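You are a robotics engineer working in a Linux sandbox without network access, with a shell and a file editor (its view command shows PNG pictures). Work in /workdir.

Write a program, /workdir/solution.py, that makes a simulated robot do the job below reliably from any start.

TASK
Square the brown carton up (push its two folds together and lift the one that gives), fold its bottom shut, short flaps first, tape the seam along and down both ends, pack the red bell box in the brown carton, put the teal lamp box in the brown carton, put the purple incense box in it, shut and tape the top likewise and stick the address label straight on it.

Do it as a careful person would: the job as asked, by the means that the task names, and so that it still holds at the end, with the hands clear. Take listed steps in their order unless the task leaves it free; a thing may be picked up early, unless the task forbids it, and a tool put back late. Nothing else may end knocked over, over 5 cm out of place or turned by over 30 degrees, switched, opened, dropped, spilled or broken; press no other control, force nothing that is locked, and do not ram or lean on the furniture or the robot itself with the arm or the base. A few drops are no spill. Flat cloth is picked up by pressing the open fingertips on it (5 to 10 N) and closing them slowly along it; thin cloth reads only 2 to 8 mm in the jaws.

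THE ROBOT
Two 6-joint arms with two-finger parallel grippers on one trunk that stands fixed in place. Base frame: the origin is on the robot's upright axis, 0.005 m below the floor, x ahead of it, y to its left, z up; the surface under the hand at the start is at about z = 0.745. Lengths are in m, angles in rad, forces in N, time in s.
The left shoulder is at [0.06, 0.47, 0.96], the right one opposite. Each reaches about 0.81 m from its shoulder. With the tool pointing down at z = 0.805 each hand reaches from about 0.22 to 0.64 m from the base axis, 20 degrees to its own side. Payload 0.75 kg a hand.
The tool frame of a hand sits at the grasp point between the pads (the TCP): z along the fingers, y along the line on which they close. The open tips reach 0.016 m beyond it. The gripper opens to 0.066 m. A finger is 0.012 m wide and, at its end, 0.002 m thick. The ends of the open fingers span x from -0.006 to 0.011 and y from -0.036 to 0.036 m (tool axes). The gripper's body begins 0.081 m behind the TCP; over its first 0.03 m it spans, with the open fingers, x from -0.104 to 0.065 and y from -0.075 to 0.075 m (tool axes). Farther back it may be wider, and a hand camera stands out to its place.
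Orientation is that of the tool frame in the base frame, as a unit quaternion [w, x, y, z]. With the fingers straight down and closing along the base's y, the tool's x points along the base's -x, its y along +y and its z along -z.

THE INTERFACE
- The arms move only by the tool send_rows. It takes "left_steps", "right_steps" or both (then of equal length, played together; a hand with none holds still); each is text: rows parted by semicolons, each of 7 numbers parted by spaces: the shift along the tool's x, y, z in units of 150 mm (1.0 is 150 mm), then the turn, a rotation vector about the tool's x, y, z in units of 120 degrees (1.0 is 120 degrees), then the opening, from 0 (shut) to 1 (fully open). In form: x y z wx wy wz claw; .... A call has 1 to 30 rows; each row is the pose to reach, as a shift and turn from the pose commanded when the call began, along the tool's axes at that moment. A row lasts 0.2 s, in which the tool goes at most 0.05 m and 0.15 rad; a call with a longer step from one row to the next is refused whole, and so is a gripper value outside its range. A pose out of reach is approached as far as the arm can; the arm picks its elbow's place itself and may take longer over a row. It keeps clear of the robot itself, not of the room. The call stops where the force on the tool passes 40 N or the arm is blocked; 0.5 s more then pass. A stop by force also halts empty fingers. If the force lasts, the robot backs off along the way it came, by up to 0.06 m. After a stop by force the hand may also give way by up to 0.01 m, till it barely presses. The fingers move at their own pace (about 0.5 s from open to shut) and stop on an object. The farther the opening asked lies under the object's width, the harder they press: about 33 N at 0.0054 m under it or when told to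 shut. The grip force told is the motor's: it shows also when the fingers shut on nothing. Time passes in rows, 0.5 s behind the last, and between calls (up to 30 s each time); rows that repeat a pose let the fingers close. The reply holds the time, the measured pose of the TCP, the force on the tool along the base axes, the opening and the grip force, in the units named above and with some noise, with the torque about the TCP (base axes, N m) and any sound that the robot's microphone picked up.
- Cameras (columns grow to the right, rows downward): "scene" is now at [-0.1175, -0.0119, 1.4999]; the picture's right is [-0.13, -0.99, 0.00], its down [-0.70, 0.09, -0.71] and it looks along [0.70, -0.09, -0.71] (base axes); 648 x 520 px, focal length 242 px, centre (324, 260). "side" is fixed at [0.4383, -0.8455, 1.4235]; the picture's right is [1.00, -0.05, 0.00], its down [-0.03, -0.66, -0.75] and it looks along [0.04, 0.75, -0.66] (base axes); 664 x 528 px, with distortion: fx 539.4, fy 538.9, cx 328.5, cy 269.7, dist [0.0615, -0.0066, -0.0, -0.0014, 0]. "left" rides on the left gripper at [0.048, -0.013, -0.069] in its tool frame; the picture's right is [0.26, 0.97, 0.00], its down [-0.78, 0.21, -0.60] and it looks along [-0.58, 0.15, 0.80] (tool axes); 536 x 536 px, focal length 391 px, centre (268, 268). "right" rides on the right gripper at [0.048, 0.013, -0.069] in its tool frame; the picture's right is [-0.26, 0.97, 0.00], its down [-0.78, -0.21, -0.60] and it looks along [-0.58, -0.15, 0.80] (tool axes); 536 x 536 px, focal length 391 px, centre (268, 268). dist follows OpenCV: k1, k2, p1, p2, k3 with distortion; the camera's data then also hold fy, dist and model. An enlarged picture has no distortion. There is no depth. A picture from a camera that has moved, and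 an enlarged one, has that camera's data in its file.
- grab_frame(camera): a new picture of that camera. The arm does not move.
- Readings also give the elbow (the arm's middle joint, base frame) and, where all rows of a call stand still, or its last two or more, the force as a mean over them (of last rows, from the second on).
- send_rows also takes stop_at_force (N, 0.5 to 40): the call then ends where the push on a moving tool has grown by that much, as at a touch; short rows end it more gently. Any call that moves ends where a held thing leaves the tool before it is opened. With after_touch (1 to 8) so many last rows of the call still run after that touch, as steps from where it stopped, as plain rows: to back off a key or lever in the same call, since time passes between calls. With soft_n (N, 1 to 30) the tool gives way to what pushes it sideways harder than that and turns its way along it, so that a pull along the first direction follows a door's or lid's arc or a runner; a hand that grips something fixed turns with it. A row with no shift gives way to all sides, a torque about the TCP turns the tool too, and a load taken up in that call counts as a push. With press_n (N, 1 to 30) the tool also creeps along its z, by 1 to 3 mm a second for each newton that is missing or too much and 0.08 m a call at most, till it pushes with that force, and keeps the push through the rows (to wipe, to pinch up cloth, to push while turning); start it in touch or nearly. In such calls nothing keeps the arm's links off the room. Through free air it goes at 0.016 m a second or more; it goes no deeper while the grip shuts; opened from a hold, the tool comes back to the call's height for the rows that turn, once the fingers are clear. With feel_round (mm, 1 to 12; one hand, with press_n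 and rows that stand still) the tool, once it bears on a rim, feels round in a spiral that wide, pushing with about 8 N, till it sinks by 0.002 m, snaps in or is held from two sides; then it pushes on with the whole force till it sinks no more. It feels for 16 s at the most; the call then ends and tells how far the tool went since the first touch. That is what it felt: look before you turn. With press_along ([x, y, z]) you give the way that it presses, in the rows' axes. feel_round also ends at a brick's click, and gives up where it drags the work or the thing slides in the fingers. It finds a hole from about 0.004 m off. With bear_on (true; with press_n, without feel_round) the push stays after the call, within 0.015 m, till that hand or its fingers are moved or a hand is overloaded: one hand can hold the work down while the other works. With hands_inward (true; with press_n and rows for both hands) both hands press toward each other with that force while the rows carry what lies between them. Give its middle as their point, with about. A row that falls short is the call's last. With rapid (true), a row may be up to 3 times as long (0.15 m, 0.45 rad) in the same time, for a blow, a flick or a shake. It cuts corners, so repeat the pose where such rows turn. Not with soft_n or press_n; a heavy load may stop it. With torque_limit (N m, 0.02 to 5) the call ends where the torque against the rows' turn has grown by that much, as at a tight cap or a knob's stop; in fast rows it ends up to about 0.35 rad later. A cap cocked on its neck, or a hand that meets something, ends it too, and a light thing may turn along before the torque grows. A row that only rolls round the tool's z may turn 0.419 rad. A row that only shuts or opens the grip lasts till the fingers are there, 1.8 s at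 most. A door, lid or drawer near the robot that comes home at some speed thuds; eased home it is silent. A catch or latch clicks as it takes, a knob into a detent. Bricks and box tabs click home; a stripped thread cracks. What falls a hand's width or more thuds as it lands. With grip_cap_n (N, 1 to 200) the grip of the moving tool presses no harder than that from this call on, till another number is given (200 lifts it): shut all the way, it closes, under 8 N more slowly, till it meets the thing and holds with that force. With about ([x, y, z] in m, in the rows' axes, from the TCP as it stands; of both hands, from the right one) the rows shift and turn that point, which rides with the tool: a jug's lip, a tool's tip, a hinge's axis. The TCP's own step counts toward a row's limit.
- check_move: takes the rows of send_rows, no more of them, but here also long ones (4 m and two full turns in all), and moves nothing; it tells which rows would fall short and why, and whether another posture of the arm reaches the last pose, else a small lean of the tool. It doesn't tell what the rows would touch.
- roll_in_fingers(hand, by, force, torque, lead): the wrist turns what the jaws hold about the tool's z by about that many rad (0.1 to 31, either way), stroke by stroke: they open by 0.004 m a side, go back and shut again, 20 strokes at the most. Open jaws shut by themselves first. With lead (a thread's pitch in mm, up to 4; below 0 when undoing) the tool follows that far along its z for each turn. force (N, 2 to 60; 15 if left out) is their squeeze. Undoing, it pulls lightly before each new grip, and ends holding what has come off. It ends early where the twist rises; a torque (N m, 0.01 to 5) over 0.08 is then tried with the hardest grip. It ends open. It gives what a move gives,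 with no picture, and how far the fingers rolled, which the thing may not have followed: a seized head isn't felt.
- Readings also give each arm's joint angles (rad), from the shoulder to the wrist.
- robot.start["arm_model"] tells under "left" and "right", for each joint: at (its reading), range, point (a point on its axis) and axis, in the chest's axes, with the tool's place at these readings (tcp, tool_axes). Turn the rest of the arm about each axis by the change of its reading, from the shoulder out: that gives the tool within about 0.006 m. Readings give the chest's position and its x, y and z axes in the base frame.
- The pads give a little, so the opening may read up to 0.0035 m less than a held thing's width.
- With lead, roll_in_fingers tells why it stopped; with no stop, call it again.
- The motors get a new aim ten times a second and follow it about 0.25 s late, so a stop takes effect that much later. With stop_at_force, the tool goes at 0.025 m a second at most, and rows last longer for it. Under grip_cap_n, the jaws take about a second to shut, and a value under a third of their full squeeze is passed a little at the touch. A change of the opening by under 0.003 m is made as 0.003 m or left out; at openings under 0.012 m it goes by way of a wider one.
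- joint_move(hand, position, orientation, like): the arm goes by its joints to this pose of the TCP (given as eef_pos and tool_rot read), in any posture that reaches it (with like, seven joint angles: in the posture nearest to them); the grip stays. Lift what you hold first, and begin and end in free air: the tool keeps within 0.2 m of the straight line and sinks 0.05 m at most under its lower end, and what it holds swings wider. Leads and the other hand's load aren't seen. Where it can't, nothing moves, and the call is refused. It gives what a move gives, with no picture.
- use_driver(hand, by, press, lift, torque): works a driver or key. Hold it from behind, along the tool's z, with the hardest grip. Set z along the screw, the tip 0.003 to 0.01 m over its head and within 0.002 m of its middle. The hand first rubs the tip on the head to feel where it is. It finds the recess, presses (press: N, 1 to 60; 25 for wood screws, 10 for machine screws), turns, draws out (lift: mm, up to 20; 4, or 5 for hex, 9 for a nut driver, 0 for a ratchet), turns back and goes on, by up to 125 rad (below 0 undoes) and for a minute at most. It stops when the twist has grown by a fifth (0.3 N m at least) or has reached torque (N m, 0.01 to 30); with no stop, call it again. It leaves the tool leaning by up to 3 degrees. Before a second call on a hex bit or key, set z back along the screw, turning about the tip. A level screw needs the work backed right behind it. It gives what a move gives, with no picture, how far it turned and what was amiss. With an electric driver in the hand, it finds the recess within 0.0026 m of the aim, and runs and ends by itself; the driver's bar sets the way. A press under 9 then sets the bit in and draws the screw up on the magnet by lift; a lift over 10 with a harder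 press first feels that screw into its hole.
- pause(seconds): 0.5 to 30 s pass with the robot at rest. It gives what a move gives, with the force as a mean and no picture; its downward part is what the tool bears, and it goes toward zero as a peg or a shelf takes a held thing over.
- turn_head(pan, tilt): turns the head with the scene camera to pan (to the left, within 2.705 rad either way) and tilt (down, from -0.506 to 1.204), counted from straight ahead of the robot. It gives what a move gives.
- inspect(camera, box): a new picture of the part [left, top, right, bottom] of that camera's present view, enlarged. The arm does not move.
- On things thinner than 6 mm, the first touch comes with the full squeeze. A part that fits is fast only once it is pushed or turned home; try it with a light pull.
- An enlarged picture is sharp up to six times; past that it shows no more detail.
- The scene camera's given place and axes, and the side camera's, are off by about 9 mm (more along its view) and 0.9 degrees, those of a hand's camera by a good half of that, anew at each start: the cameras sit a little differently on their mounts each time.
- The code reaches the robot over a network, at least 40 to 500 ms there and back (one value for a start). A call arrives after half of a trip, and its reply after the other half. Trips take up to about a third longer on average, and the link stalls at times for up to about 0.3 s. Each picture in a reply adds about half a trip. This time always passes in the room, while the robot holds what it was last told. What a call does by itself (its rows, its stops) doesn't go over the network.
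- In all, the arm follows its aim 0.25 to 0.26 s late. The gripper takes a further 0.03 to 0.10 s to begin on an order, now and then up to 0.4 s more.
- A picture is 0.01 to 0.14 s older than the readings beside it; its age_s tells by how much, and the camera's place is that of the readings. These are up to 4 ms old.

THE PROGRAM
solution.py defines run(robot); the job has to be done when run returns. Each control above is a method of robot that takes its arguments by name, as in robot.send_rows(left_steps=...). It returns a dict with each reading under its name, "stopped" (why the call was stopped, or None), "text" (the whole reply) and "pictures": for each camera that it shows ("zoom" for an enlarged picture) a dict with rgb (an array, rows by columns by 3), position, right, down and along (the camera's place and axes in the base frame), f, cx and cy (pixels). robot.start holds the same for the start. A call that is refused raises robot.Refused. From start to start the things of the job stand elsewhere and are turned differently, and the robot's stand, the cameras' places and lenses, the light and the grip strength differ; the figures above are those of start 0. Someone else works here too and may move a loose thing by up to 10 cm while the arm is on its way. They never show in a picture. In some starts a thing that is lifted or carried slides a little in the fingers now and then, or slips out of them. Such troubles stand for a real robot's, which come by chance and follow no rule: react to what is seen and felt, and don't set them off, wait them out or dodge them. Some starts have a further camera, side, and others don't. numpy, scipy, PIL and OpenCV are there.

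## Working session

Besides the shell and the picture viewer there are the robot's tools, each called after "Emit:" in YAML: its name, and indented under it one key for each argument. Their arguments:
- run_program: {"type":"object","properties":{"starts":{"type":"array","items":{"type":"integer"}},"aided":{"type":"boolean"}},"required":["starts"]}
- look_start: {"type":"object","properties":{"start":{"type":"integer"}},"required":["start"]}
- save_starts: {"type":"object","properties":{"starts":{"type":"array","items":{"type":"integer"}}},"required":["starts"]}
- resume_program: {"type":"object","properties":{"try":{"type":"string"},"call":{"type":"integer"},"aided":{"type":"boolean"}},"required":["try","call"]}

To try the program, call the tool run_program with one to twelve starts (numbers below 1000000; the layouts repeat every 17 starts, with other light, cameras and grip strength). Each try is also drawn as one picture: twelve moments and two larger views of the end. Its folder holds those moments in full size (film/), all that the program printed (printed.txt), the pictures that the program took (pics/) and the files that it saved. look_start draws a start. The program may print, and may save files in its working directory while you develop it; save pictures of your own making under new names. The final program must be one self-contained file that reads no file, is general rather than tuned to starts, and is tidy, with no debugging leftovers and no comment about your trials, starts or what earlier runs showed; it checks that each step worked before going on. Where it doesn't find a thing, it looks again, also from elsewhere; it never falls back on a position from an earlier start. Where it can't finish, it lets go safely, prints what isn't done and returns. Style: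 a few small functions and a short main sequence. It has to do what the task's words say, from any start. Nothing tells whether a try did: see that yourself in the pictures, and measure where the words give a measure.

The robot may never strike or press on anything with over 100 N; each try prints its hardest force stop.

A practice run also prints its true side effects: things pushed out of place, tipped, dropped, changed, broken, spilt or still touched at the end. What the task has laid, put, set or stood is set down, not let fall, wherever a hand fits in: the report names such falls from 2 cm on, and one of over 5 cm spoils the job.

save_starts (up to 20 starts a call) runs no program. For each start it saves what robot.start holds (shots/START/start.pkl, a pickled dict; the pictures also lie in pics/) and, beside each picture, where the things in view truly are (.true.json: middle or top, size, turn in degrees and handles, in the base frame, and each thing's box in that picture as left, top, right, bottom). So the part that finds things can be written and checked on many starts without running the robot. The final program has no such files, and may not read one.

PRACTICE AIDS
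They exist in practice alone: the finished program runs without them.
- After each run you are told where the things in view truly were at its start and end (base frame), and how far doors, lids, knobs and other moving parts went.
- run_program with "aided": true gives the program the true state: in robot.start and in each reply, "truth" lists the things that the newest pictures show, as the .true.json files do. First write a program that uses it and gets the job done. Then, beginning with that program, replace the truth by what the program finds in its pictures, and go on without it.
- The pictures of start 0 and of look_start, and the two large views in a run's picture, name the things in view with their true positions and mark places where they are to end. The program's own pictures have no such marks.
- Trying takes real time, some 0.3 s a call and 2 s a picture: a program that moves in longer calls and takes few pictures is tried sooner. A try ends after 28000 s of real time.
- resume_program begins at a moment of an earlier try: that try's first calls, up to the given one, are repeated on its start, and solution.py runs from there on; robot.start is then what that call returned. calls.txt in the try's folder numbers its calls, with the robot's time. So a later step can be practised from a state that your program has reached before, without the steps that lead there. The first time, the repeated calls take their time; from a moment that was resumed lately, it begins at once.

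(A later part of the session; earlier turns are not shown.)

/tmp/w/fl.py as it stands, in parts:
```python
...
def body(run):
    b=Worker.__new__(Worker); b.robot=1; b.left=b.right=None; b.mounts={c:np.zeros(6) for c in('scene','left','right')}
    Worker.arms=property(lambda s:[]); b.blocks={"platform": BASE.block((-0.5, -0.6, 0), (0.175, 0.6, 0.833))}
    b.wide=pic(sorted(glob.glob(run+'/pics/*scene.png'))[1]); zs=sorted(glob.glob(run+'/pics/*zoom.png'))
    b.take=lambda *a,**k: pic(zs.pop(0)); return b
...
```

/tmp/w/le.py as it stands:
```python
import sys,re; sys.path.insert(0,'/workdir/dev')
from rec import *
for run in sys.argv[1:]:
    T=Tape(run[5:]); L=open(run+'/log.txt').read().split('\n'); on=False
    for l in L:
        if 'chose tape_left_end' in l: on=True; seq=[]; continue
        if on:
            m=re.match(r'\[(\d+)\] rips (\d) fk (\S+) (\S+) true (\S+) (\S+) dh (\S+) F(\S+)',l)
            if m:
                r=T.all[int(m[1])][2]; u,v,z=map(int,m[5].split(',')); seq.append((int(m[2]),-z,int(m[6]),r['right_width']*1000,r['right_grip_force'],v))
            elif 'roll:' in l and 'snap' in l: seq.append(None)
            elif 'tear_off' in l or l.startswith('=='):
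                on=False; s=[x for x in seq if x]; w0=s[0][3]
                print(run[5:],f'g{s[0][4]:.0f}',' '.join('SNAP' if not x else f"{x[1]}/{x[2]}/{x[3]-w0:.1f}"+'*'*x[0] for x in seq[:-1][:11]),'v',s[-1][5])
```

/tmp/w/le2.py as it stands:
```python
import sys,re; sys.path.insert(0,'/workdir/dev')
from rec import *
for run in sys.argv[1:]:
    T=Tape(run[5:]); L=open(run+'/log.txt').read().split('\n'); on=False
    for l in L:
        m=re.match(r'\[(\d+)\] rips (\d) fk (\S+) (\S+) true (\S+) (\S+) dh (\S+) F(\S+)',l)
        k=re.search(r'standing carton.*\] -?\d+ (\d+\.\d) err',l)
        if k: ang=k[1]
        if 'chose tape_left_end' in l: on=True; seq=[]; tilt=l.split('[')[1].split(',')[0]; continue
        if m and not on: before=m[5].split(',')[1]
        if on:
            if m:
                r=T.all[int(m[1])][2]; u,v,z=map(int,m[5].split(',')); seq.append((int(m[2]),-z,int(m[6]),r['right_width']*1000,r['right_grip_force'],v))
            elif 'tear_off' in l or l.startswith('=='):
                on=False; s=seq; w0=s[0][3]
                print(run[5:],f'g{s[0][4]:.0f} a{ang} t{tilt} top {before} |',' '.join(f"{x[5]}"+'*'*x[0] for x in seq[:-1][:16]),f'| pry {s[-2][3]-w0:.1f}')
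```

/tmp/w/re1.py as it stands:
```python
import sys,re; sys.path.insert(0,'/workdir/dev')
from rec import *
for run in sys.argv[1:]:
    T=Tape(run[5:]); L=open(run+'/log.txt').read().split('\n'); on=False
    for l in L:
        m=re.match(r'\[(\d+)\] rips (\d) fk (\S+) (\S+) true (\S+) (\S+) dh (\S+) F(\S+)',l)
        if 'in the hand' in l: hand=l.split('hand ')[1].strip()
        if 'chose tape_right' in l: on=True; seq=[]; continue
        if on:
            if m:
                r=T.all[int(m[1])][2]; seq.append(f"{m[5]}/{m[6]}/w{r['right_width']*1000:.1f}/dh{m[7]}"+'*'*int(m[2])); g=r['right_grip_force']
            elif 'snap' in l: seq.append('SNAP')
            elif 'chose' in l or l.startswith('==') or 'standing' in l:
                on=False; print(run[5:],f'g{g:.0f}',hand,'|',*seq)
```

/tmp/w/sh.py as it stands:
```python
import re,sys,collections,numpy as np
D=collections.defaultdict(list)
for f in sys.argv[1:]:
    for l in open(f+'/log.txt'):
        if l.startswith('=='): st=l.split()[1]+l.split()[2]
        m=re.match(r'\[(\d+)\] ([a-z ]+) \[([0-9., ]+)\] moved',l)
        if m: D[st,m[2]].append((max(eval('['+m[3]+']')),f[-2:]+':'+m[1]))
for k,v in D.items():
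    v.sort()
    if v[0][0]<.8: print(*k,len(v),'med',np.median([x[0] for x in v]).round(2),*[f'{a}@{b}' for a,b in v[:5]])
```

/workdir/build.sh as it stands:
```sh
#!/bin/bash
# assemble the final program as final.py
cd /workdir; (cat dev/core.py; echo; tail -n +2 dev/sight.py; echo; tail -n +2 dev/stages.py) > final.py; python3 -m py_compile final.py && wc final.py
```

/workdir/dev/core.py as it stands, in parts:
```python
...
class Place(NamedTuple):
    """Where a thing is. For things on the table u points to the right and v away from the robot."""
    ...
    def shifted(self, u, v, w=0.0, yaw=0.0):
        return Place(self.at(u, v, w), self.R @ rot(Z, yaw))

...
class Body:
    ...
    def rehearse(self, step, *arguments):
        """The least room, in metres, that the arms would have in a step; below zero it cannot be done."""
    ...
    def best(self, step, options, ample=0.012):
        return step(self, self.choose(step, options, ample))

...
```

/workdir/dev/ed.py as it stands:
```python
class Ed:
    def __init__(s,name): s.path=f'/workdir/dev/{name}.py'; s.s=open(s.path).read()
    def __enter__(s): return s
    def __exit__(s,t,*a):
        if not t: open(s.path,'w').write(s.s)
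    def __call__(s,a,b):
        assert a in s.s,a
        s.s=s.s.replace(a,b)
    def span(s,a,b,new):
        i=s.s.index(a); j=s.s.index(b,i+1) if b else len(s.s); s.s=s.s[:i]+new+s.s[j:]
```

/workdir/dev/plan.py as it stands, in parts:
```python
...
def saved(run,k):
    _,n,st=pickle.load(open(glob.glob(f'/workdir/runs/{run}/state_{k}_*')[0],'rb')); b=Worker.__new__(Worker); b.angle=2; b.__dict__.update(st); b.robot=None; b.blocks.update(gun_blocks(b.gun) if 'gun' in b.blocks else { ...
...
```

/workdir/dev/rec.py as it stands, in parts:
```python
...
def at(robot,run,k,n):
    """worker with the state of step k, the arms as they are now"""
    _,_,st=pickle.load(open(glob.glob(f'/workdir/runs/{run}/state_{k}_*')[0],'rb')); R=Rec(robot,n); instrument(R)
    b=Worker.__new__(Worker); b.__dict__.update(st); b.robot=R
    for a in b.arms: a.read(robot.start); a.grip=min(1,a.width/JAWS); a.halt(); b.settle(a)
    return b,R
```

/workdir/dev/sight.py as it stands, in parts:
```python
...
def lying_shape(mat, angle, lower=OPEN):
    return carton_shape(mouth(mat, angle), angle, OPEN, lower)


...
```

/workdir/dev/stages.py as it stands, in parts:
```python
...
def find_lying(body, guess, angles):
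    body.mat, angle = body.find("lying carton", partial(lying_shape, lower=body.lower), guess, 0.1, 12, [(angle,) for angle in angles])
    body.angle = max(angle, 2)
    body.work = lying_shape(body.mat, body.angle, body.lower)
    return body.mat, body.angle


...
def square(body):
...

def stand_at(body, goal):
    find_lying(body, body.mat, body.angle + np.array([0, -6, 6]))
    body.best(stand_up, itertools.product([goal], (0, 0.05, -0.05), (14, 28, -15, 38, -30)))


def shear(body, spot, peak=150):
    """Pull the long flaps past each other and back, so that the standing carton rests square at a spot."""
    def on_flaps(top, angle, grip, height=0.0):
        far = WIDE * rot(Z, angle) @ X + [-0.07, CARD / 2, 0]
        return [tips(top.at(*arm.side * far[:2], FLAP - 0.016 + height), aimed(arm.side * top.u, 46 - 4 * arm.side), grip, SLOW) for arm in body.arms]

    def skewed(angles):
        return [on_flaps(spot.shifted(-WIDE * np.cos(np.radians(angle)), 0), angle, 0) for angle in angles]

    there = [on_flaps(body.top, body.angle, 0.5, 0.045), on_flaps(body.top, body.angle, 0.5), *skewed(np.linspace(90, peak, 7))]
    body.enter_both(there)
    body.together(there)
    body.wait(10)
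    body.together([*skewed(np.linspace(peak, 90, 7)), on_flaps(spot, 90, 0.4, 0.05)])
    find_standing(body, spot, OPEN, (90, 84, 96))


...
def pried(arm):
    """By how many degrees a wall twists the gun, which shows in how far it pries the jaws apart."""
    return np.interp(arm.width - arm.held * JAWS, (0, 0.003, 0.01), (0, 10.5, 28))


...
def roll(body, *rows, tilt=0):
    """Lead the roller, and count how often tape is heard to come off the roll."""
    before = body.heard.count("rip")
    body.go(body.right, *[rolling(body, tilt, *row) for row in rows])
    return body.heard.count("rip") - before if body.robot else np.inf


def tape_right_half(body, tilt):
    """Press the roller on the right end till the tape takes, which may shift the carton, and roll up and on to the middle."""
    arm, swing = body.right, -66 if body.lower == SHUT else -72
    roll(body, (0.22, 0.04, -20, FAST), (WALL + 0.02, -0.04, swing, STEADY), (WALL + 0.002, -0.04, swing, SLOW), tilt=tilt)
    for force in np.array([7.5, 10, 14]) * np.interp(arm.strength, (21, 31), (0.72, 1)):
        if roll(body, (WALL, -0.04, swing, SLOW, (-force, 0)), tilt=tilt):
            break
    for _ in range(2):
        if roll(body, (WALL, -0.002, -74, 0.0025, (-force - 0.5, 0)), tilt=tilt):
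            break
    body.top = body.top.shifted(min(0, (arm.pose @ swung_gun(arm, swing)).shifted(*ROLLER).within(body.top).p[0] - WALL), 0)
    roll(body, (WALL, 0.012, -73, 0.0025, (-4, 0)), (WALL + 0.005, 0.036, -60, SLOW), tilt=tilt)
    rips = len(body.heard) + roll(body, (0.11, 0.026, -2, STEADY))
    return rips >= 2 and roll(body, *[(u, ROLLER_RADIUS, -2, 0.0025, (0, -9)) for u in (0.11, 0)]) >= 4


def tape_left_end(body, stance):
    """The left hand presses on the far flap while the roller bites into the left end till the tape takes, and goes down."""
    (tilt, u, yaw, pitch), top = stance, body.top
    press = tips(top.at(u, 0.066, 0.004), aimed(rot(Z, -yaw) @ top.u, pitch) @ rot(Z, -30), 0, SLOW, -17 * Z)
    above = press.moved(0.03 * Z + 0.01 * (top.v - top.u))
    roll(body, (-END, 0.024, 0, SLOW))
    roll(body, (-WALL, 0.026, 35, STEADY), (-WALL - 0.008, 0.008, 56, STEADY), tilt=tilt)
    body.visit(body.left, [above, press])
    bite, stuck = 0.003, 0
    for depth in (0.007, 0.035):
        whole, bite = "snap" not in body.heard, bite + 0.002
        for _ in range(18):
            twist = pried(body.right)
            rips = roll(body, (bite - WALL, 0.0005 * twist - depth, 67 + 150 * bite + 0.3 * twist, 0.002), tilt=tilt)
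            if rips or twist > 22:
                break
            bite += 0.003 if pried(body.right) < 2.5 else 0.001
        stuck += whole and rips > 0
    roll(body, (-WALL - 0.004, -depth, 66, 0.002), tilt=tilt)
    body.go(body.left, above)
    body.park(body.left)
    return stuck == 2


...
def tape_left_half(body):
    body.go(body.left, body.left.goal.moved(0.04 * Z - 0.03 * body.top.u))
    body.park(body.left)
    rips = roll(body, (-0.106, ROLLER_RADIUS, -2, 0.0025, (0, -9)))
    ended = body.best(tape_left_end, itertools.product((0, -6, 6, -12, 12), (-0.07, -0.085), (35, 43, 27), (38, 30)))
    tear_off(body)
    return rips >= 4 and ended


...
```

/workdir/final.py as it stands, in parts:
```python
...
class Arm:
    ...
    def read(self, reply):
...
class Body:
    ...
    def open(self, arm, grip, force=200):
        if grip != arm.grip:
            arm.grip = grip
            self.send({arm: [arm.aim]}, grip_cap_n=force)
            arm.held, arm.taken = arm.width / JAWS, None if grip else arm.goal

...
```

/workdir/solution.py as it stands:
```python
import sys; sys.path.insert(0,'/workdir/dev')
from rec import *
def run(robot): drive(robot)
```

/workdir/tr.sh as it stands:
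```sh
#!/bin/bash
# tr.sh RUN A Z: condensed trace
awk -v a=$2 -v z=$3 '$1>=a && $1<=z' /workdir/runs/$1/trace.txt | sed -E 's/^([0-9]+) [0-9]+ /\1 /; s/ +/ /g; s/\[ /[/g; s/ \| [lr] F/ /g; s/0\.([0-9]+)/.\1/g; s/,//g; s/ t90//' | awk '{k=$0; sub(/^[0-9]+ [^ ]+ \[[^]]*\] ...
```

```bash
cd /workdir && sed -i 's/ F(\\S+)/ [Fw](\\S+)/' /tmp/w/le.py /tmp/w/le2.py /tmp/w/re1.py; python3 /tmp/w/le.py runs/109_start{60,65,72,6,61}; python3 /tmp/w/le2.py runs/109_start{60,65,72,6,61}; python3 /tmp/w/re1.py runs/109_start{72,61} | cut -c1-330; cat > /tmp/w/su.py <<'EOF'
import sys; sys.path.insert(0,'/workdir/dev')
from plan import *
b=saved('109_start67',2); spot=Place(b.board.at(.27,-.04,2*HALF+FLAP),rot(Z,-68)); goal=spot.shifted(-0.02,0); m=b.mat
for du in (0,-0.02,-0.04,-0.06):
  b.mat=m.shifted(du,0); b.work=lying_shape(b.mat,b.angle); print(du,end=' ')
  for off in (0,0.05,-0.025,-0.05): print('|',off,*[f'{s}:{max(-9,round(1000*b.rehearse(stand_up,(goal,off,s))))}' for s in (14,28,-15,38,-30) if abs(off-.0016*s)<.08],end=' ')
  print()
EOF
python3 /tmp/w/su.py; ./tr.sh 109_start67 94 112 150 | head -8
```

```text
109_start60 g32 11/65/0.0 15/65/0.0 20/64/0.1* 44/64/0.1** v -15
109_start60 g32 15/63/0.0 20/63/0.1* 44/63/0.1* v -11
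109_start65 g22 16/63/0.0 21/63/0.7 22/63/1.8 24/63/3.2 25/63/4.7* 45/65/6.0* v 13
109_start65 g21 8/65/0.0 13/64/0.3 13/65/0.5 16/65/1.0 19/64/1.6 20/64/2.6 24/64/4.3* 42/66/5.0* v -3
109_start72 g20 8/66/0.0 8/66/0.0 11/66/0.0 10/66/0.0 11/67/0.0 14/66/0.5 17/65/1.1 19/65/1.9 20/65/2.8 27/64/4.4 23/66/5.9 v 14
109_start72 g20 13/64/0.0 19/63/0.8 21/63/1.6 23/62/2.9 22/63/4.4 18/64/5.4 18/65/6.5* 39/67/6.9* v -1
109_start6 g24 9/64/0.0 14/65/0.1 18/63/0.6 21/63/1.3 26/63/2.3* 55/62/3.5* v 2
109_start6 g24 11/64/0.0 16/65/0.5 16/64/1.0 17/64/1.3 16/64/1.7* 42/64/2.2* v -2
109_start61 g20 6/65/0.0 11/66/0.0 13/65/0.0 17/64/0.6 21/64/1.3 25/63/2.3 28/63/3.6* 52/64/5.3* v 5
109_start61 g21 23/61/0.0 34/59/1.4 33/61/2.7* SNAP 54/62/4.0** v -5
109_start60 g32 a88.4 t-12 top -2 | -13 -16 -15* -18** | pry 0.1
109_start60 g32 a91.9 t-6 top -6 | -13 -13* -13* | pry 0.1
109_start65 g22 a88.5 t0 top 3 | -3 0 2 4 6* 10* | pry 6.0
109_start65 g21 a91.4 t0 top 0 | -8 -8 -7 -5 -4 -3 -2* -3* | pry 5.0
109_start72 g20 a90.1 t0 top 3 | 0 0 0 0 0 -1 1 6 6 8 9 14* 9* | pry 7.4
109_start72 g20 a90.4 t0 top -1 | -10 -9 -4 -5 -3 -2 -2* -3* | pry 6.9
109_start6 g24 a88.1 t0 top 1 | -7 -9 -6 -6 -4* 1* | pry 3.5
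109_start6 g24 a91.9 t0 top -1 | -6 -4 -4 -4 -4* -5* | pry 2.2
109_start61 g20 a88.5 t0 top -1 | -11 -11 -10 -10 -7 -4 0* 3* | pry 5.3
109_start61 g21 a91.6 t0 top -2 | -12 -8 -7* -5** | pry 4.0
109_start72 g20 [0.64] moved[5 2] 1 err[-2  0  2] -0 | 137,-1,-44/-69/w21.8/dh0,0,-1* 137,0,-36/-64/w23.5/dh-3,0,2* 144,3,15/-54/w24.6/dh-5,0,2* 111,10,22/-2/w21.8/dh1,0,-6* -7,2,13/-5/w22.1/dh2,2,-4****** -115,3,-6/-5/w22.7/dh4,1,-5*****
109_start72 g20 [0.7] moved[4 3] -1 err[-2  1  1] -1 | 137,-7,-42/-64/w21.8/dh0,0,-1* 137,-7,-30/-65/w23.3/dh-2,-1,2* 143,-1,24/-56/w23.5/dh-4,-1,2* 110,6,27/-2/w21.8/dh1,0,-3* -2,-2,13/-4/w21.8/dh1,1,-3****** -108,-1,13/-4/w21.8/dh1,2,-2*****
109_start61 g20 [0.72] moved[7 2] 2 err[ 0  0 -5] -5 | 138,-1,-37/-70/w21.8/dh4,1,2* 137,-4,-20/-68/w22.4/dh2,0,3 137,-3,-15/-69/w22.4/dh2,0,4* -6,1,14/-4/w21.8/dh0,-1,3****** -112,-1,14/-4/w21.8/dh1,0,3*****
109_start61 g21 [0.79] moved[7 6] -3 err[ 0 -1 -1] -3 | 138,1,-30/-67/w21.8/dh-3,-1,-1* 131,-3,-35/-66/w21.8/dh-3,0,-2 130,-5,-38/-65/w21.8/dh-3,0,-1* 130,-7,-31/-65/w23.1/dh-5,0,2* 136,-1,26/-57/w23.1/dh-7,-1,1* 107,10,24/-3/w21.8/dh0,0,-5* -9,0,14/-5/w21.8/dh-1,0,-3****** -116,-2,14/-5/w21.8/dh0,1,-3*****
0 | 0 14:10 28:10 -15:-9 38:10 -30:-9 | 0.05 14:-6 28:-6 -15:-9 38:-6 | -0.025 14:10 28:11 -15:-9 -30:-9 | -0.05 14:11 -15:-3 -30:-9 
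-0.02 | 0 14:10 28:11 -15:-9 38:11 -30:-9 | 0.05 14:-1 28:-1 -15:-9 38:-1 | -0.025 14:11 28:11 -15:-8 -30:-9 | -0.05 14:11 -15:10 -30:-9 
-0.04 | 0 14:11 28:11 -15:-9 38:11 -30:-9 | 0.05 14:10 28:10 -15:-9 38:10 | -0.025 14:11 28:11 -15:9 -30:-9 | -0.05 14:11 -15:10 -30:-9 
-0.06 | 0 14:11 28:11 -15:4 38:11 -30:-9 | 0.05 14:10 28:10 -15:-9 38:11 | -0.025 14:11 28:11 -15:10 -30:-9 | -0.05 14:11 -15:11 -30:-9 
94 [2 0 1] w66 [5 1 4] w66 [.333 -.19 .735] y-94.0 t0 
95 slide_flat:106 [2 0 1] w13 [5 0 4] w66 [.333 -.19 .735] y-94.0 t0 
96 slide_flat:106 [-7 17 4] w13 [6 1 4] w66 [.333 -.19 .735] y-94.0 t0 lw=2
98 slide_flat:106 [2 -2 2] w13 [6 0 4] w14 [.333 -.19 .735] y-94.0 t0 lw=2
101 slide_flat:107 [3 -3 -6] w13 [-2 0 -8] w14 [.386 -.192 .735] y-94.0 t0 lw=2
104 hover:130 [3 -6 -7] w13 [-1 0 -9] w47 [.386 -.192 .735] y-94.0 t0 lw=2
107 hover:130 [10 -17 -4] w66 [9 0 -4] w47 [.386 -.192 .735] y-94.0 t0 lw=2
112 lead:135 [11 -10 -2] w66 [3 -14 -10] w47 [.388 -.185 .735] y-94.0 t0 lw=9
```

```bash
cd /workdir && cat > /tmp/w/e10.py <<'EOF'
import sys; sys.path.insert(0,'/workdir/dev')
from ed import *
with Ed('stages') as e:
    e.span('def stand_at','def shear','''def stand_at(body, goal):
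    """Stand the carton up by a grasp to which the hand comes between the short flaps."""
    find_lying(body, body.mat, body.angle + np.array([0, -6, 6, -16, -28]))
    if body.angle < 55:
        square(body)
    grasps = itertools.product((0, 0.05, -0.05), (14, 28, -15, 38, -30))
    body.best(stand_up, [(goal, offset, sidle) for offset, sidle in grasps if abs(offset - 0.0016 * sidle) < 0.08], 0.009)


''')
    e('''        if roll(body, (WALL, -0.04, swing, SLOW, (-force, 0)), tilt=tilt):
            break
''','''        if roll(body, (WALL, -0.04, swing, SLOW, (-force, 0)), tilt=tilt) or body.heard:
            break
''')
    e('''    rips = roll(body, (-0.106, ROLLER_RADIUS, -2, 0.0025, (0, -9)))
''','''    rips = sum(roll(body, (u + 0.0035 * pried(body.right), ROLLER_RADIUS, -2, 0.0025, (0, -9))) for u in (-0.08, -0.106))
''')
    e('0.0005 * twist - depth, 67 + 150 * bite + 0.3 * twist','0.0004 * twist - depth, 67 + 150 * bite + min(0.7 * twist, 7)')
    e('twist > 22','twist > 25')
EOF
python3 /tmp/w/e10.py; grep -h -A12 "== 8 pack" runs/109_start60/log.txt | head -0; for s in 60 65 6; do awk '/== 8 pack/,/== 9/' runs/109_start$s/log.txt | grep -A4 -m1 purple | cut -c1-120; done; python3 /tmp/w/sh.py runs/109_start{60,65,72,6,61} | cut -c1-200; awk '/== 10 take/,/== 11/' runs/109_start60/log.txt | cut -c1-150; grep "^==" runs/109_start60/log.txt | tr '\n' ' '
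```

```text
[363] purple incense box [0.99] moved[0 0] 0 0.036 err[-2  0] 0 
   chose draw [55, 48] room 12 cpu 0
[370] purple incense box [0.79] moved[-6 -3] -7 0.036 err[-3  0] 0 
   chose <lambda> [0, 0, 50] room 5 cpu 0
[374] purple incense box [0.89] moved[0 0] 0 0.036 err[-3  0] 1 
[378] purple incense box [0.92] moved[0 0] 0 0.036 err[-2  0] -0 
   chose draw [55, 54] room 14 cpu 0
[385] purple incense box [0.97] moved[-5 -2] -7 0.036 err[-2  0] 0 
   chose <lambda> [0, 0, 55] room 9 cpu 0
[389] purple incense box [0.97] moved[0 0] 0 0.036 err[-2  0] 0 
[371] purple incense box [0.99] moved[0 0] 0 0.036 err[-1  0] 0 
   chose draw [45, 60] room 13 cpu 0
[378] purple incense box [0.95] moved[-5 -3] -8 0.036 err[0 0] 0 
   chose <lambda> [0, 0, 60] room 14 cpu 0
[382] purple incense box [0.92] moved[0 0] 0 0.036 err[0 0] 0 
0survey teal lamp box 10 med 0.84 0.67@65:15 0.77@61:15 0.78@60:15 0.79@72:15 0.8@t6:15
0survey order board 10 med 0.8 0.65@60:16 0.69@65:16 0.7@72:16 0.74@65:87 0.8@60:87
0survey flat carton 5 med 0.75 0.69@72:17 0.7@65:17 0.75@60:17 0.75@61:17 0.77@t6:17
1square lying carton 14 med 0.86 0.66@65:124 0.74@72:119 0.76@60:124 0.76@61:104 0.8@61:97
2set_square lying carton 5 med 0.9 0.76@61:123 0.76@72:121 0.9@65:126 0.94@60:126 0.94@t6:127
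2set_square standing carton 10 med 0.83 0.79@61:154 0.81@65:142 0.81@65:160 0.83@60:158 0.83@72:152
3fold_flaps standing carton 15 med 0.8 0.69@72:174 0.73@61:176 0.73@65:182 0.73@65:209 0.78@t6:183
5lay_tape tape gun in the hand 5 med 0.69 0.64@72:226 0.68@65:234 0.69@60:233 0.69@t6:235 0.72@61:228
5lay_tape standing carton 5 med 0.79 0.7@65:235 0.79@60:234 0.79@61:229 0.79@72:227 0.8@t6:236
6return_gun tape gun 6 med 0.83 0.75@65:286 0.76@60:275 0.8@65:278 0.86@61:273 0.88@72:278
6return_gun standing carton 5 med 0.75 0.66@65:287 0.73@60:276 0.75@61:274 0.75@72:279 0.79@t6:281
7turn_upright order board 5 med 0.83 0.77@65:289 0.78@60:278 0.83@t6:283 0.84@61:276 0.85@72:281
7turn_upright red bell box 5 med 0.95 0.76@61:277 0.93@65:290 0.95@60:279 0.95@t6:284 0.98@72:282
7turn_upright lying carton 5 med 0.81 0.79@65:305 0.8@72:296 0.81@60:294 0.89@61:291 0.89@t6:299
8pack purple incense box 24 med 0.94 0.77@61:358 0.79@60:370 0.82@60:388 0.84@61:362 0.89@60:374
9fold_flaps standing carton 15 med 0.79 0.75@t6:432 0.75@t6:460 0.76@65:464 0.77@72:416 0.78@60:423
10take_gun tape gun 11 med 0.86 0.73@65:470 0.73@65:473 0.8@60:473 0.81@60:476 0.82@60:457
11lay_tape tape gun in the hand 5 med 0.7 0.69@60:495 0.7@65:492 0.7@72:471 0.71@t6:488 0.79@61:465
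11lay_tape standing carton 5 med 0.8 0.77@t6:489 0.79@65:493 0.8@60:496 0.8@72:472 0.83@61:466
12return_gun tape gun 6 med 0.84 0.75@65:544 0.78@65:536 0.83@60:534 0.84@61:506 0.9@72:515
12return_gun standing carton 5 med 0.76 0.71@65:545 0.75@t6:533 0.76@60:535 0.76@61:507 0.76@72:516
== 10 take_gun call 452 t=1591
   chose <lambda> 0 room 17 cpu 0
[457] tape gun [0.82] moved[ 6 -5] -0 err[ 2 -1] -0 
[463] lift:396: stopped in row 10 (right hand): the held thing left the tool; the commanded pose is now the measured one
   chose <lambda> 0 room 17 cpu 0
[473] tape gun [0.8] moved[  1 -17] 1 err[ 1 -1] 0 
   chose <lambda> 0 room 18 cpu 0
[476] tape gun [0.81] moved[0 0] -0 err[ 1 -1] 0 
== 11 lay_tape call 492 t=1686
== 0 survey call 6 t=4 == 1 square call 92 t=378 == 2 set_square call 125 t=488 == 3 fold_flaps call 159 t=611 == 4 take_gun call 209 t=778 == 5 lay_tape call 230 t=829 == 6 return_gun call 268 t=970 == 7 turn_upright call 277 t=996 == 8 pack call 307 t=1130 == 9 fold_flaps call 404 t=1433 == 10 take_gun call 452 t=1591 == 11 lay_tape call 492 t=1686 == 12 return_gun call 527 t=1817 == 13 stick_label call 536 t=1842 == end call 562 t=1934 
```

```bash
cd /workdir && ./build.sh && cp final.py solution.py && python3 -c "import ast;ast.parse(open('solution.py').read());print('ok')" && wc solution.py && python3 -m pyflakes solution.py 2>&1 | head
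```

```text
 1600  9698 78255 final.py
ok
 1600  9698 78255 solution.py
python3.13: No module named pyflakes
```

Emit:
run_program:
  starts: [75,76,77,78,79,80,81,82,83,84,85,86]

```text
start 75: the program ran to its end; ended at 1688 s after 532 calls; force stops 0; side effects: none; picture: runs/110_start75/film.png
truly, at the start (base frame, m): brown carton middle [0.397, -0.072, 0.735], turned -80.0 degrees; red bell box middle [0.46, 0.238, 0.783], turned -81.0 degrees; brown carton inside top [0.353, -0.08, 0.822], turned -80.0 degrees; teal lamp box middle [0.476, 0.139, 0.776], turned -81.0 degrees; purple incense box middle [0.552, 0.202, 0.764], turned -81.0 degrees; address label middle [0.33, 0.166, 0.821], turned -81.0 degrees; label feeder middle [0.355, 0.17, 0.783], turned -81.0 degrees; brown carton left bottom flap middle [0.302, -0.054, 0.742], turned to 0.0 degrees (shut 90.0, open 0.0); brown carton left wall middle [0.391, -0.038, 0.742], turned to 2.0 degrees (shut 90.0, open 0.0); brown carton front bottom flap middle [0.305, -0.089, 0.735], turned to 0.0 degrees (shut 90.0, open 0.0); order board middle [0.423, 0.181, 0.74], turned -81.0 degrees; brown carton left top flap middle [0.479, -0.021, 0.742], turned to 0.0 degrees (shut 90.0, open 0.0); brown carton front top flap middle [0.49, -0.055, 0.735], turned to 0.0 degrees (shut 90.0, open 0.0); brown carton back bottom flap middle [0.336, -0.256, 0.745], turned to 0.0 degrees (shut 90.0, open 0.0); brown carton back wall middle [0.428, -0.239, 0.745], turned to 178.0 degrees (shut 90.0, open 0.0); brown carton right bottom flap middle [0.346, -0.29, 0.738], turned to -0.0 degrees (shut 90.0, open 0.0)
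truly, at the end (base frame, m): brown carton middle [0.49, -0.117, 0.786], turned -74.0 degrees; red bell box middle [0.449, -0.075, 0.778], turned -74.0 degrees; brown carton inside top [0.407, -0.141, 0.741], turned -74.0 degrees; teal lamp box middle [0.462, -0.131, 0.767], turned -164.0 degrees; purple incense box middle [0.366, -0.124, 0.758], turned -75.0 degrees; address label middle [0.364, -0.147, 0.839], turned -163.0 degrees; brown carton right top flap middle [0.428, -0.22, 0.831], turned to 92.1 degrees (shut 90.0, open 0.0); brown carton right wall middle [0.441, -0.261, 0.786], turned to 88.2 degrees (shut 90.0, open 0.0); brown carton back top flap middle [0.366, -0.159, 0.836], turned to 90.3 degrees (shut 90.0, open 0.0); red tape gun middle [0.507, -0.509, 0.775], turned 9.0 degrees; brown carton front top flap middle [0.448, -0.129, 0.837], turned to 90.2 degrees (shut 90.0, open 0.0); tape gun board middle [0.534, -0.5, 0.74], turned -81.0 degrees; label feeder middle [0.356, 0.17, 0.783], turned -81.0 degrees
truly, parts that move: brown carton left bottom flap turns from 90 (shut) to 0 (open) degrees: 0 at the start, 0 to 107.7 on the way, 89.7 at the end; brown carton left wall turns from 90 (shut) to 0 (open) degrees: 2 at the start, 2 to 135 on the way, 88.2 at the end; brown carton front bottom flap turns from 90 (shut) to 0 (open) degrees: 0 at the start, -0.5 to 90.3 on the way, 90 at the end; brown carton left top flap turns from 90 (shut) to 0 (open) degrees: 0 at the start, 0 to 100.5 on the way, 90 at the end; brown carton front top flap turns from 90 (shut) to 0 (open) degrees: 0 at the start, -1 to 90.3 on the way, 90.2 at the end; brown carton back bottom flap turns from 90 (shut) to 0 (open) degrees: 0 at the start, -1 to 90.3 on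 the way, 90 at the end; brown carton back wall turns from 90 (shut) to 0 (open) degrees: 178 at the start, 45 to 178 on the way, 91.8 at the end; brown carton right bottom flap turns from 90 (shut) to 0 (open) degrees: -0 at the start, -0 to 151.7 on the way, 89.7 at the end
The carton is packed, taped and labelled.

start 76: the program ran to its end; ended at 1702 s after 537 calls; force stops 0; side effects: none; picture: runs/110_start76/film.png
truly, at the start (base frame, m): brown carton middle [0.443, -0.138, 0.735], turned -86.0 degrees; red bell box middle [0.488, 0.18, 0.782], turned -86.0 degrees; brown carton inside top [0.399, -0.141, 0.821], turned -86.0 degrees; teal lamp box middle [0.494, 0.08, 0.775], turned -86.0 degrees; purple incense box middle [0.576, 0.136, 0.763], turned -86.0 degrees; address label middle [0.351, 0.121, 0.82], turned -86.0 degrees; brown carton front bottom flap middle [0.35, -0.144, 0.735], turned to 0.0 degrees (shut 90.0, open 0.0); brown carton left bottom flap middle [0.351, -0.109, 0.742], turned to 0.0 degrees (shut 90.0, open 0.0); brown carton back bottom flap middle [0.361, -0.314, 0.744], turned to 0.0 degrees (shut 90.0, open 0.0); label feeder middle [0.377, 0.123, 0.782], turned -86.0 degrees; brown carton left wall middle [0.441, -0.103, 0.742], turned to 2.0 degrees (shut 90.0, open 0.0); brown carton back wall middle [0.454, -0.308, 0.744], turned to 178.0 degrees (shut 90.0, open 0.0); brown carton right bottom flap middle [0.367, -0.349, 0.738], turned to -0.0 degrees (shut 90.0, open 0.0); brown carton right wall middle [0.457, -0.343, 0.738], turned to 2.0 degrees (shut 90.0, open 0.0); brown carton front top flap middle [0.537, -0.132, 0.735], turned to 0.0 degrees (shut 90.0, open 0.0); brown carton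 left top flap middle [0.531, -0.098, 0.742], turned to 0.0 degrees (shut 90.0, open 0.0)
truly, at the end (base frame, m): brown carton middle [0.459, -0.146, 0.785], turned -78.0 degrees; red bell box middle [0.421, -0.1, 0.777], turned -78.0 degrees; brown carton inside top [0.374, -0.164, 0.741], turned -78.0 degrees; teal lamp box middle [0.433, -0.16, 0.766], turned -168.0 degrees; purple incense box middle [0.336, -0.143, 0.758], turned -77.0 degrees; address label middle [0.332, -0.17, 0.838], turned -166.0 degrees; brown carton right top flap middle [0.39, -0.244, 0.832], turned to 90.0 degrees (shut 90.0, open 0.0); brown carton right wall middle [0.401, -0.286, 0.785], turned to 87.8 degrees (shut 90.0, open 0.0); brown carton front top flap middle [0.417, -0.155, 0.836], turned to 90.2 degrees (shut 90.0, open 0.0); brown carton back top flap middle [0.333, -0.18, 0.836], turned to 90.2 degrees (shut 90.0, open 0.0); red tape gun middle [0.468, -0.568, 0.774], turned 3.0 degrees
truly, parts that move: brown carton front bottom flap turns from 90 (shut) to 0 (open) degrees: 0 at the start, -0.2 to 90.3 on the way, 90 at the end; brown carton left bottom flap turns from 90 (shut) to 0 (open) degrees: 0 at the start, 0 to 107.1 on the way, 89.7 at the end; brown carton back bottom flap turns from 90 (shut) to 0 (open) degrees: 0 at the start, -0.1 to 90.3 on the way, 90 at the end; brown carton left wall turns from 90 (shut) to 0 (open) degrees: 2 at the start, 2 to 135 on the way, 87.8 at the end; brown carton back wall turns from 90 (shut) to 0 (open) degrees: 178 at the start, 45 to 178 on the way, 92.2 at the end; brown carton right bottom flap turns from 90 (shut) to 0 (open) degrees: -0 at the start, -0 to 151 on the way, 89.7 at the end; brown carton right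 wall turns from 90 (shut) to 0 (open) degrees: 2 at the start, 2 to 135 on the way, 87.8 at the end; brown carton front top flap turns from 90 (shut) to 0 (open) degrees: 0 at the start, -0.8 to 90.3 on the way, 90.2 at the end
The carton is packed, taped and labelled.

start 77: the program ran to its end; ended at 1033 s after 330 calls; force stops 0; side effects: none; picture: runs/110_start77/film.png
truly, at the start (base frame, m): brown carton middle [0.419, -0.1, 0.742], turned -97.0 degrees; red bell box middle [0.601, 0.188, 0.79], turned -102.0 degrees; brown carton inside top [0.375, -0.094, 0.829], turned -97.0 degrees; teal lamp box middle [0.58, 0.09, 0.782], turned -102.0 degrees; purple incense box middle [0.674, 0.121, 0.77], turned -102.0 degrees; address label middle [0.454, 0.169, 0.828], turned -102.0 degrees; label feeder middle [0.479, 0.163, 0.79], turned -102.0 degrees; brown carton front bottom flap middle [0.326, -0.088, 0.742], turned to 0.0 degrees (shut 90.0, open 0.0); brown carton back bottom flap middle [0.304, -0.256, 0.752], turned to 0.0 degrees (shut 90.0, open 0.0); brown carton left bottom flap middle [0.334, -0.053, 0.749], turned to 0.0 degrees (shut 90.0, open 0.0); brown carton back wall middle [0.397, -0.268, 0.752], turned to 178.0 degrees (shut 90.0, open 0.0); brown carton left wall middle [0.424, -0.065, 0.749], turned to 2.0 degrees (shut 90.0, open 0.0); brown carton right bottom flap middle [0.304, -0.291, 0.745], turned to -0.0 degrees (shut 90.0, open 0.0); brown carton right wall middle [0.393, -0.303, 0.745], turned to 2.0 degrees (shut 90.0, open 0.0); order board middle [0.547, 0.149, 0.746], turned -102.0 degrees; brown carton front top flap middle [0.512, -0.112, 0.742], turned to 0.0 degrees (shut 90.0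, open 0.0)
truly, at the end (base frame, m): brown carton middle [0.366, -0.25, 0.877], turned -72.0 degrees; red bell box middle [0.601, 0.188, 0.79], turned -102.0 degrees; brown carton inside top [0.449, -0.223, 0.922], turned -72.0 degrees; teal lamp box middle [0.58, 0.09, 0.782], turned -102.0 degrees; purple incense box middle [0.674, 0.121, 0.77], turned -102.0 degrees; address label middle [0.454, 0.169, 0.828], turned -102.0 degrees; brown carton right bottom flap middle [0.475, -0.299, 0.923], turned to 90.9 degrees (shut 90.0, open 0.0); brown carton front bottom flap middle [0.408, -0.237, 0.927], turned to 90.3 degrees (shut 90.0, open 0.0); brown carton right wall middle [0.488, -0.341, 0.877], turned to 88.7 degrees (shut 90.0, open 0.0); brown carton back bottom flap middle [0.492, -0.213, 0.927], turned to 90.3 degrees (shut 90.0, open 0.0); brown carton left bottom flap middle [0.424, -0.15, 0.924], turned to 90.0 degrees (shut 90.0, open 0.0); brown carton back wall middle [0.533, -0.2, 0.877], turned to 91.3 degrees (shut 90.0, open 0.0); brown carton right top flap middle [0.487, -0.341, 0.787], turned to -0.5 degrees (shut 90.0, open 0.0); brown carton left wall middle [0.412, -0.109, 0.877], turned to 88.7 degrees (shut 90.0, open 0.0); brown carton front top flap middle [0.367, -0.25, 0.783], turned to 0.8 degrees (shut 90.0, open 0.0); brown carton back top flap middle [0.532, -0.2, 0.783], turned to 1.1 degrees (shut 90.0, open 0.0)
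truly, parts that move: brown carton front bottom flap turns from 90 (shut) to 0 (open) degrees: 0 at the start, -0.8 to 90.3 on the way, 90.3 at the end; brown carton back bottom flap turns from 90 (shut) to 0 (open) degrees: 0 at the start, -13.8 to 90.3 on the way, 90.3 at the end; brown carton left bottom flap turns from 90 (shut) to 0 (open) degrees: 0 at the start, 0 to 105.2 on the way, 90 at the end; brown carton back wall turns from 90 (shut) to 0 (open) degrees: 178 at the start, 45 to 178 on the way, 91.3 at the end; brown carton left wall turns from 90 (shut) to 0 (open) degrees: 2 at the start, 2 to 135 on the way, 88.7 at the end; brown carton right bottom flap turns from 90 (shut) to 0 (open) degrees: -0 at the start, -0 to 150.1 on the way, 90.9 at the end; brown carton right wall turns from 90 (shut) to 0 (open) degrees: 2 at the start, 2 to 135 on the way, 88.7 at the end; brown carton front top flap turns from 90 (shut) to 0 (open) degrees: 0 at the start, 0 to 7.8 on the way, 0.8 at the end
Stopped: there is no place where the arms can work. Not done: shut and tape its bottom, turn it over, pack the three boxes, shut and tape its top, stick the label on.

start 78: the program ran to its end; ended at 535 s after 140 calls; force stops 0; side effects: none; picture: runs/110_start78/film.png
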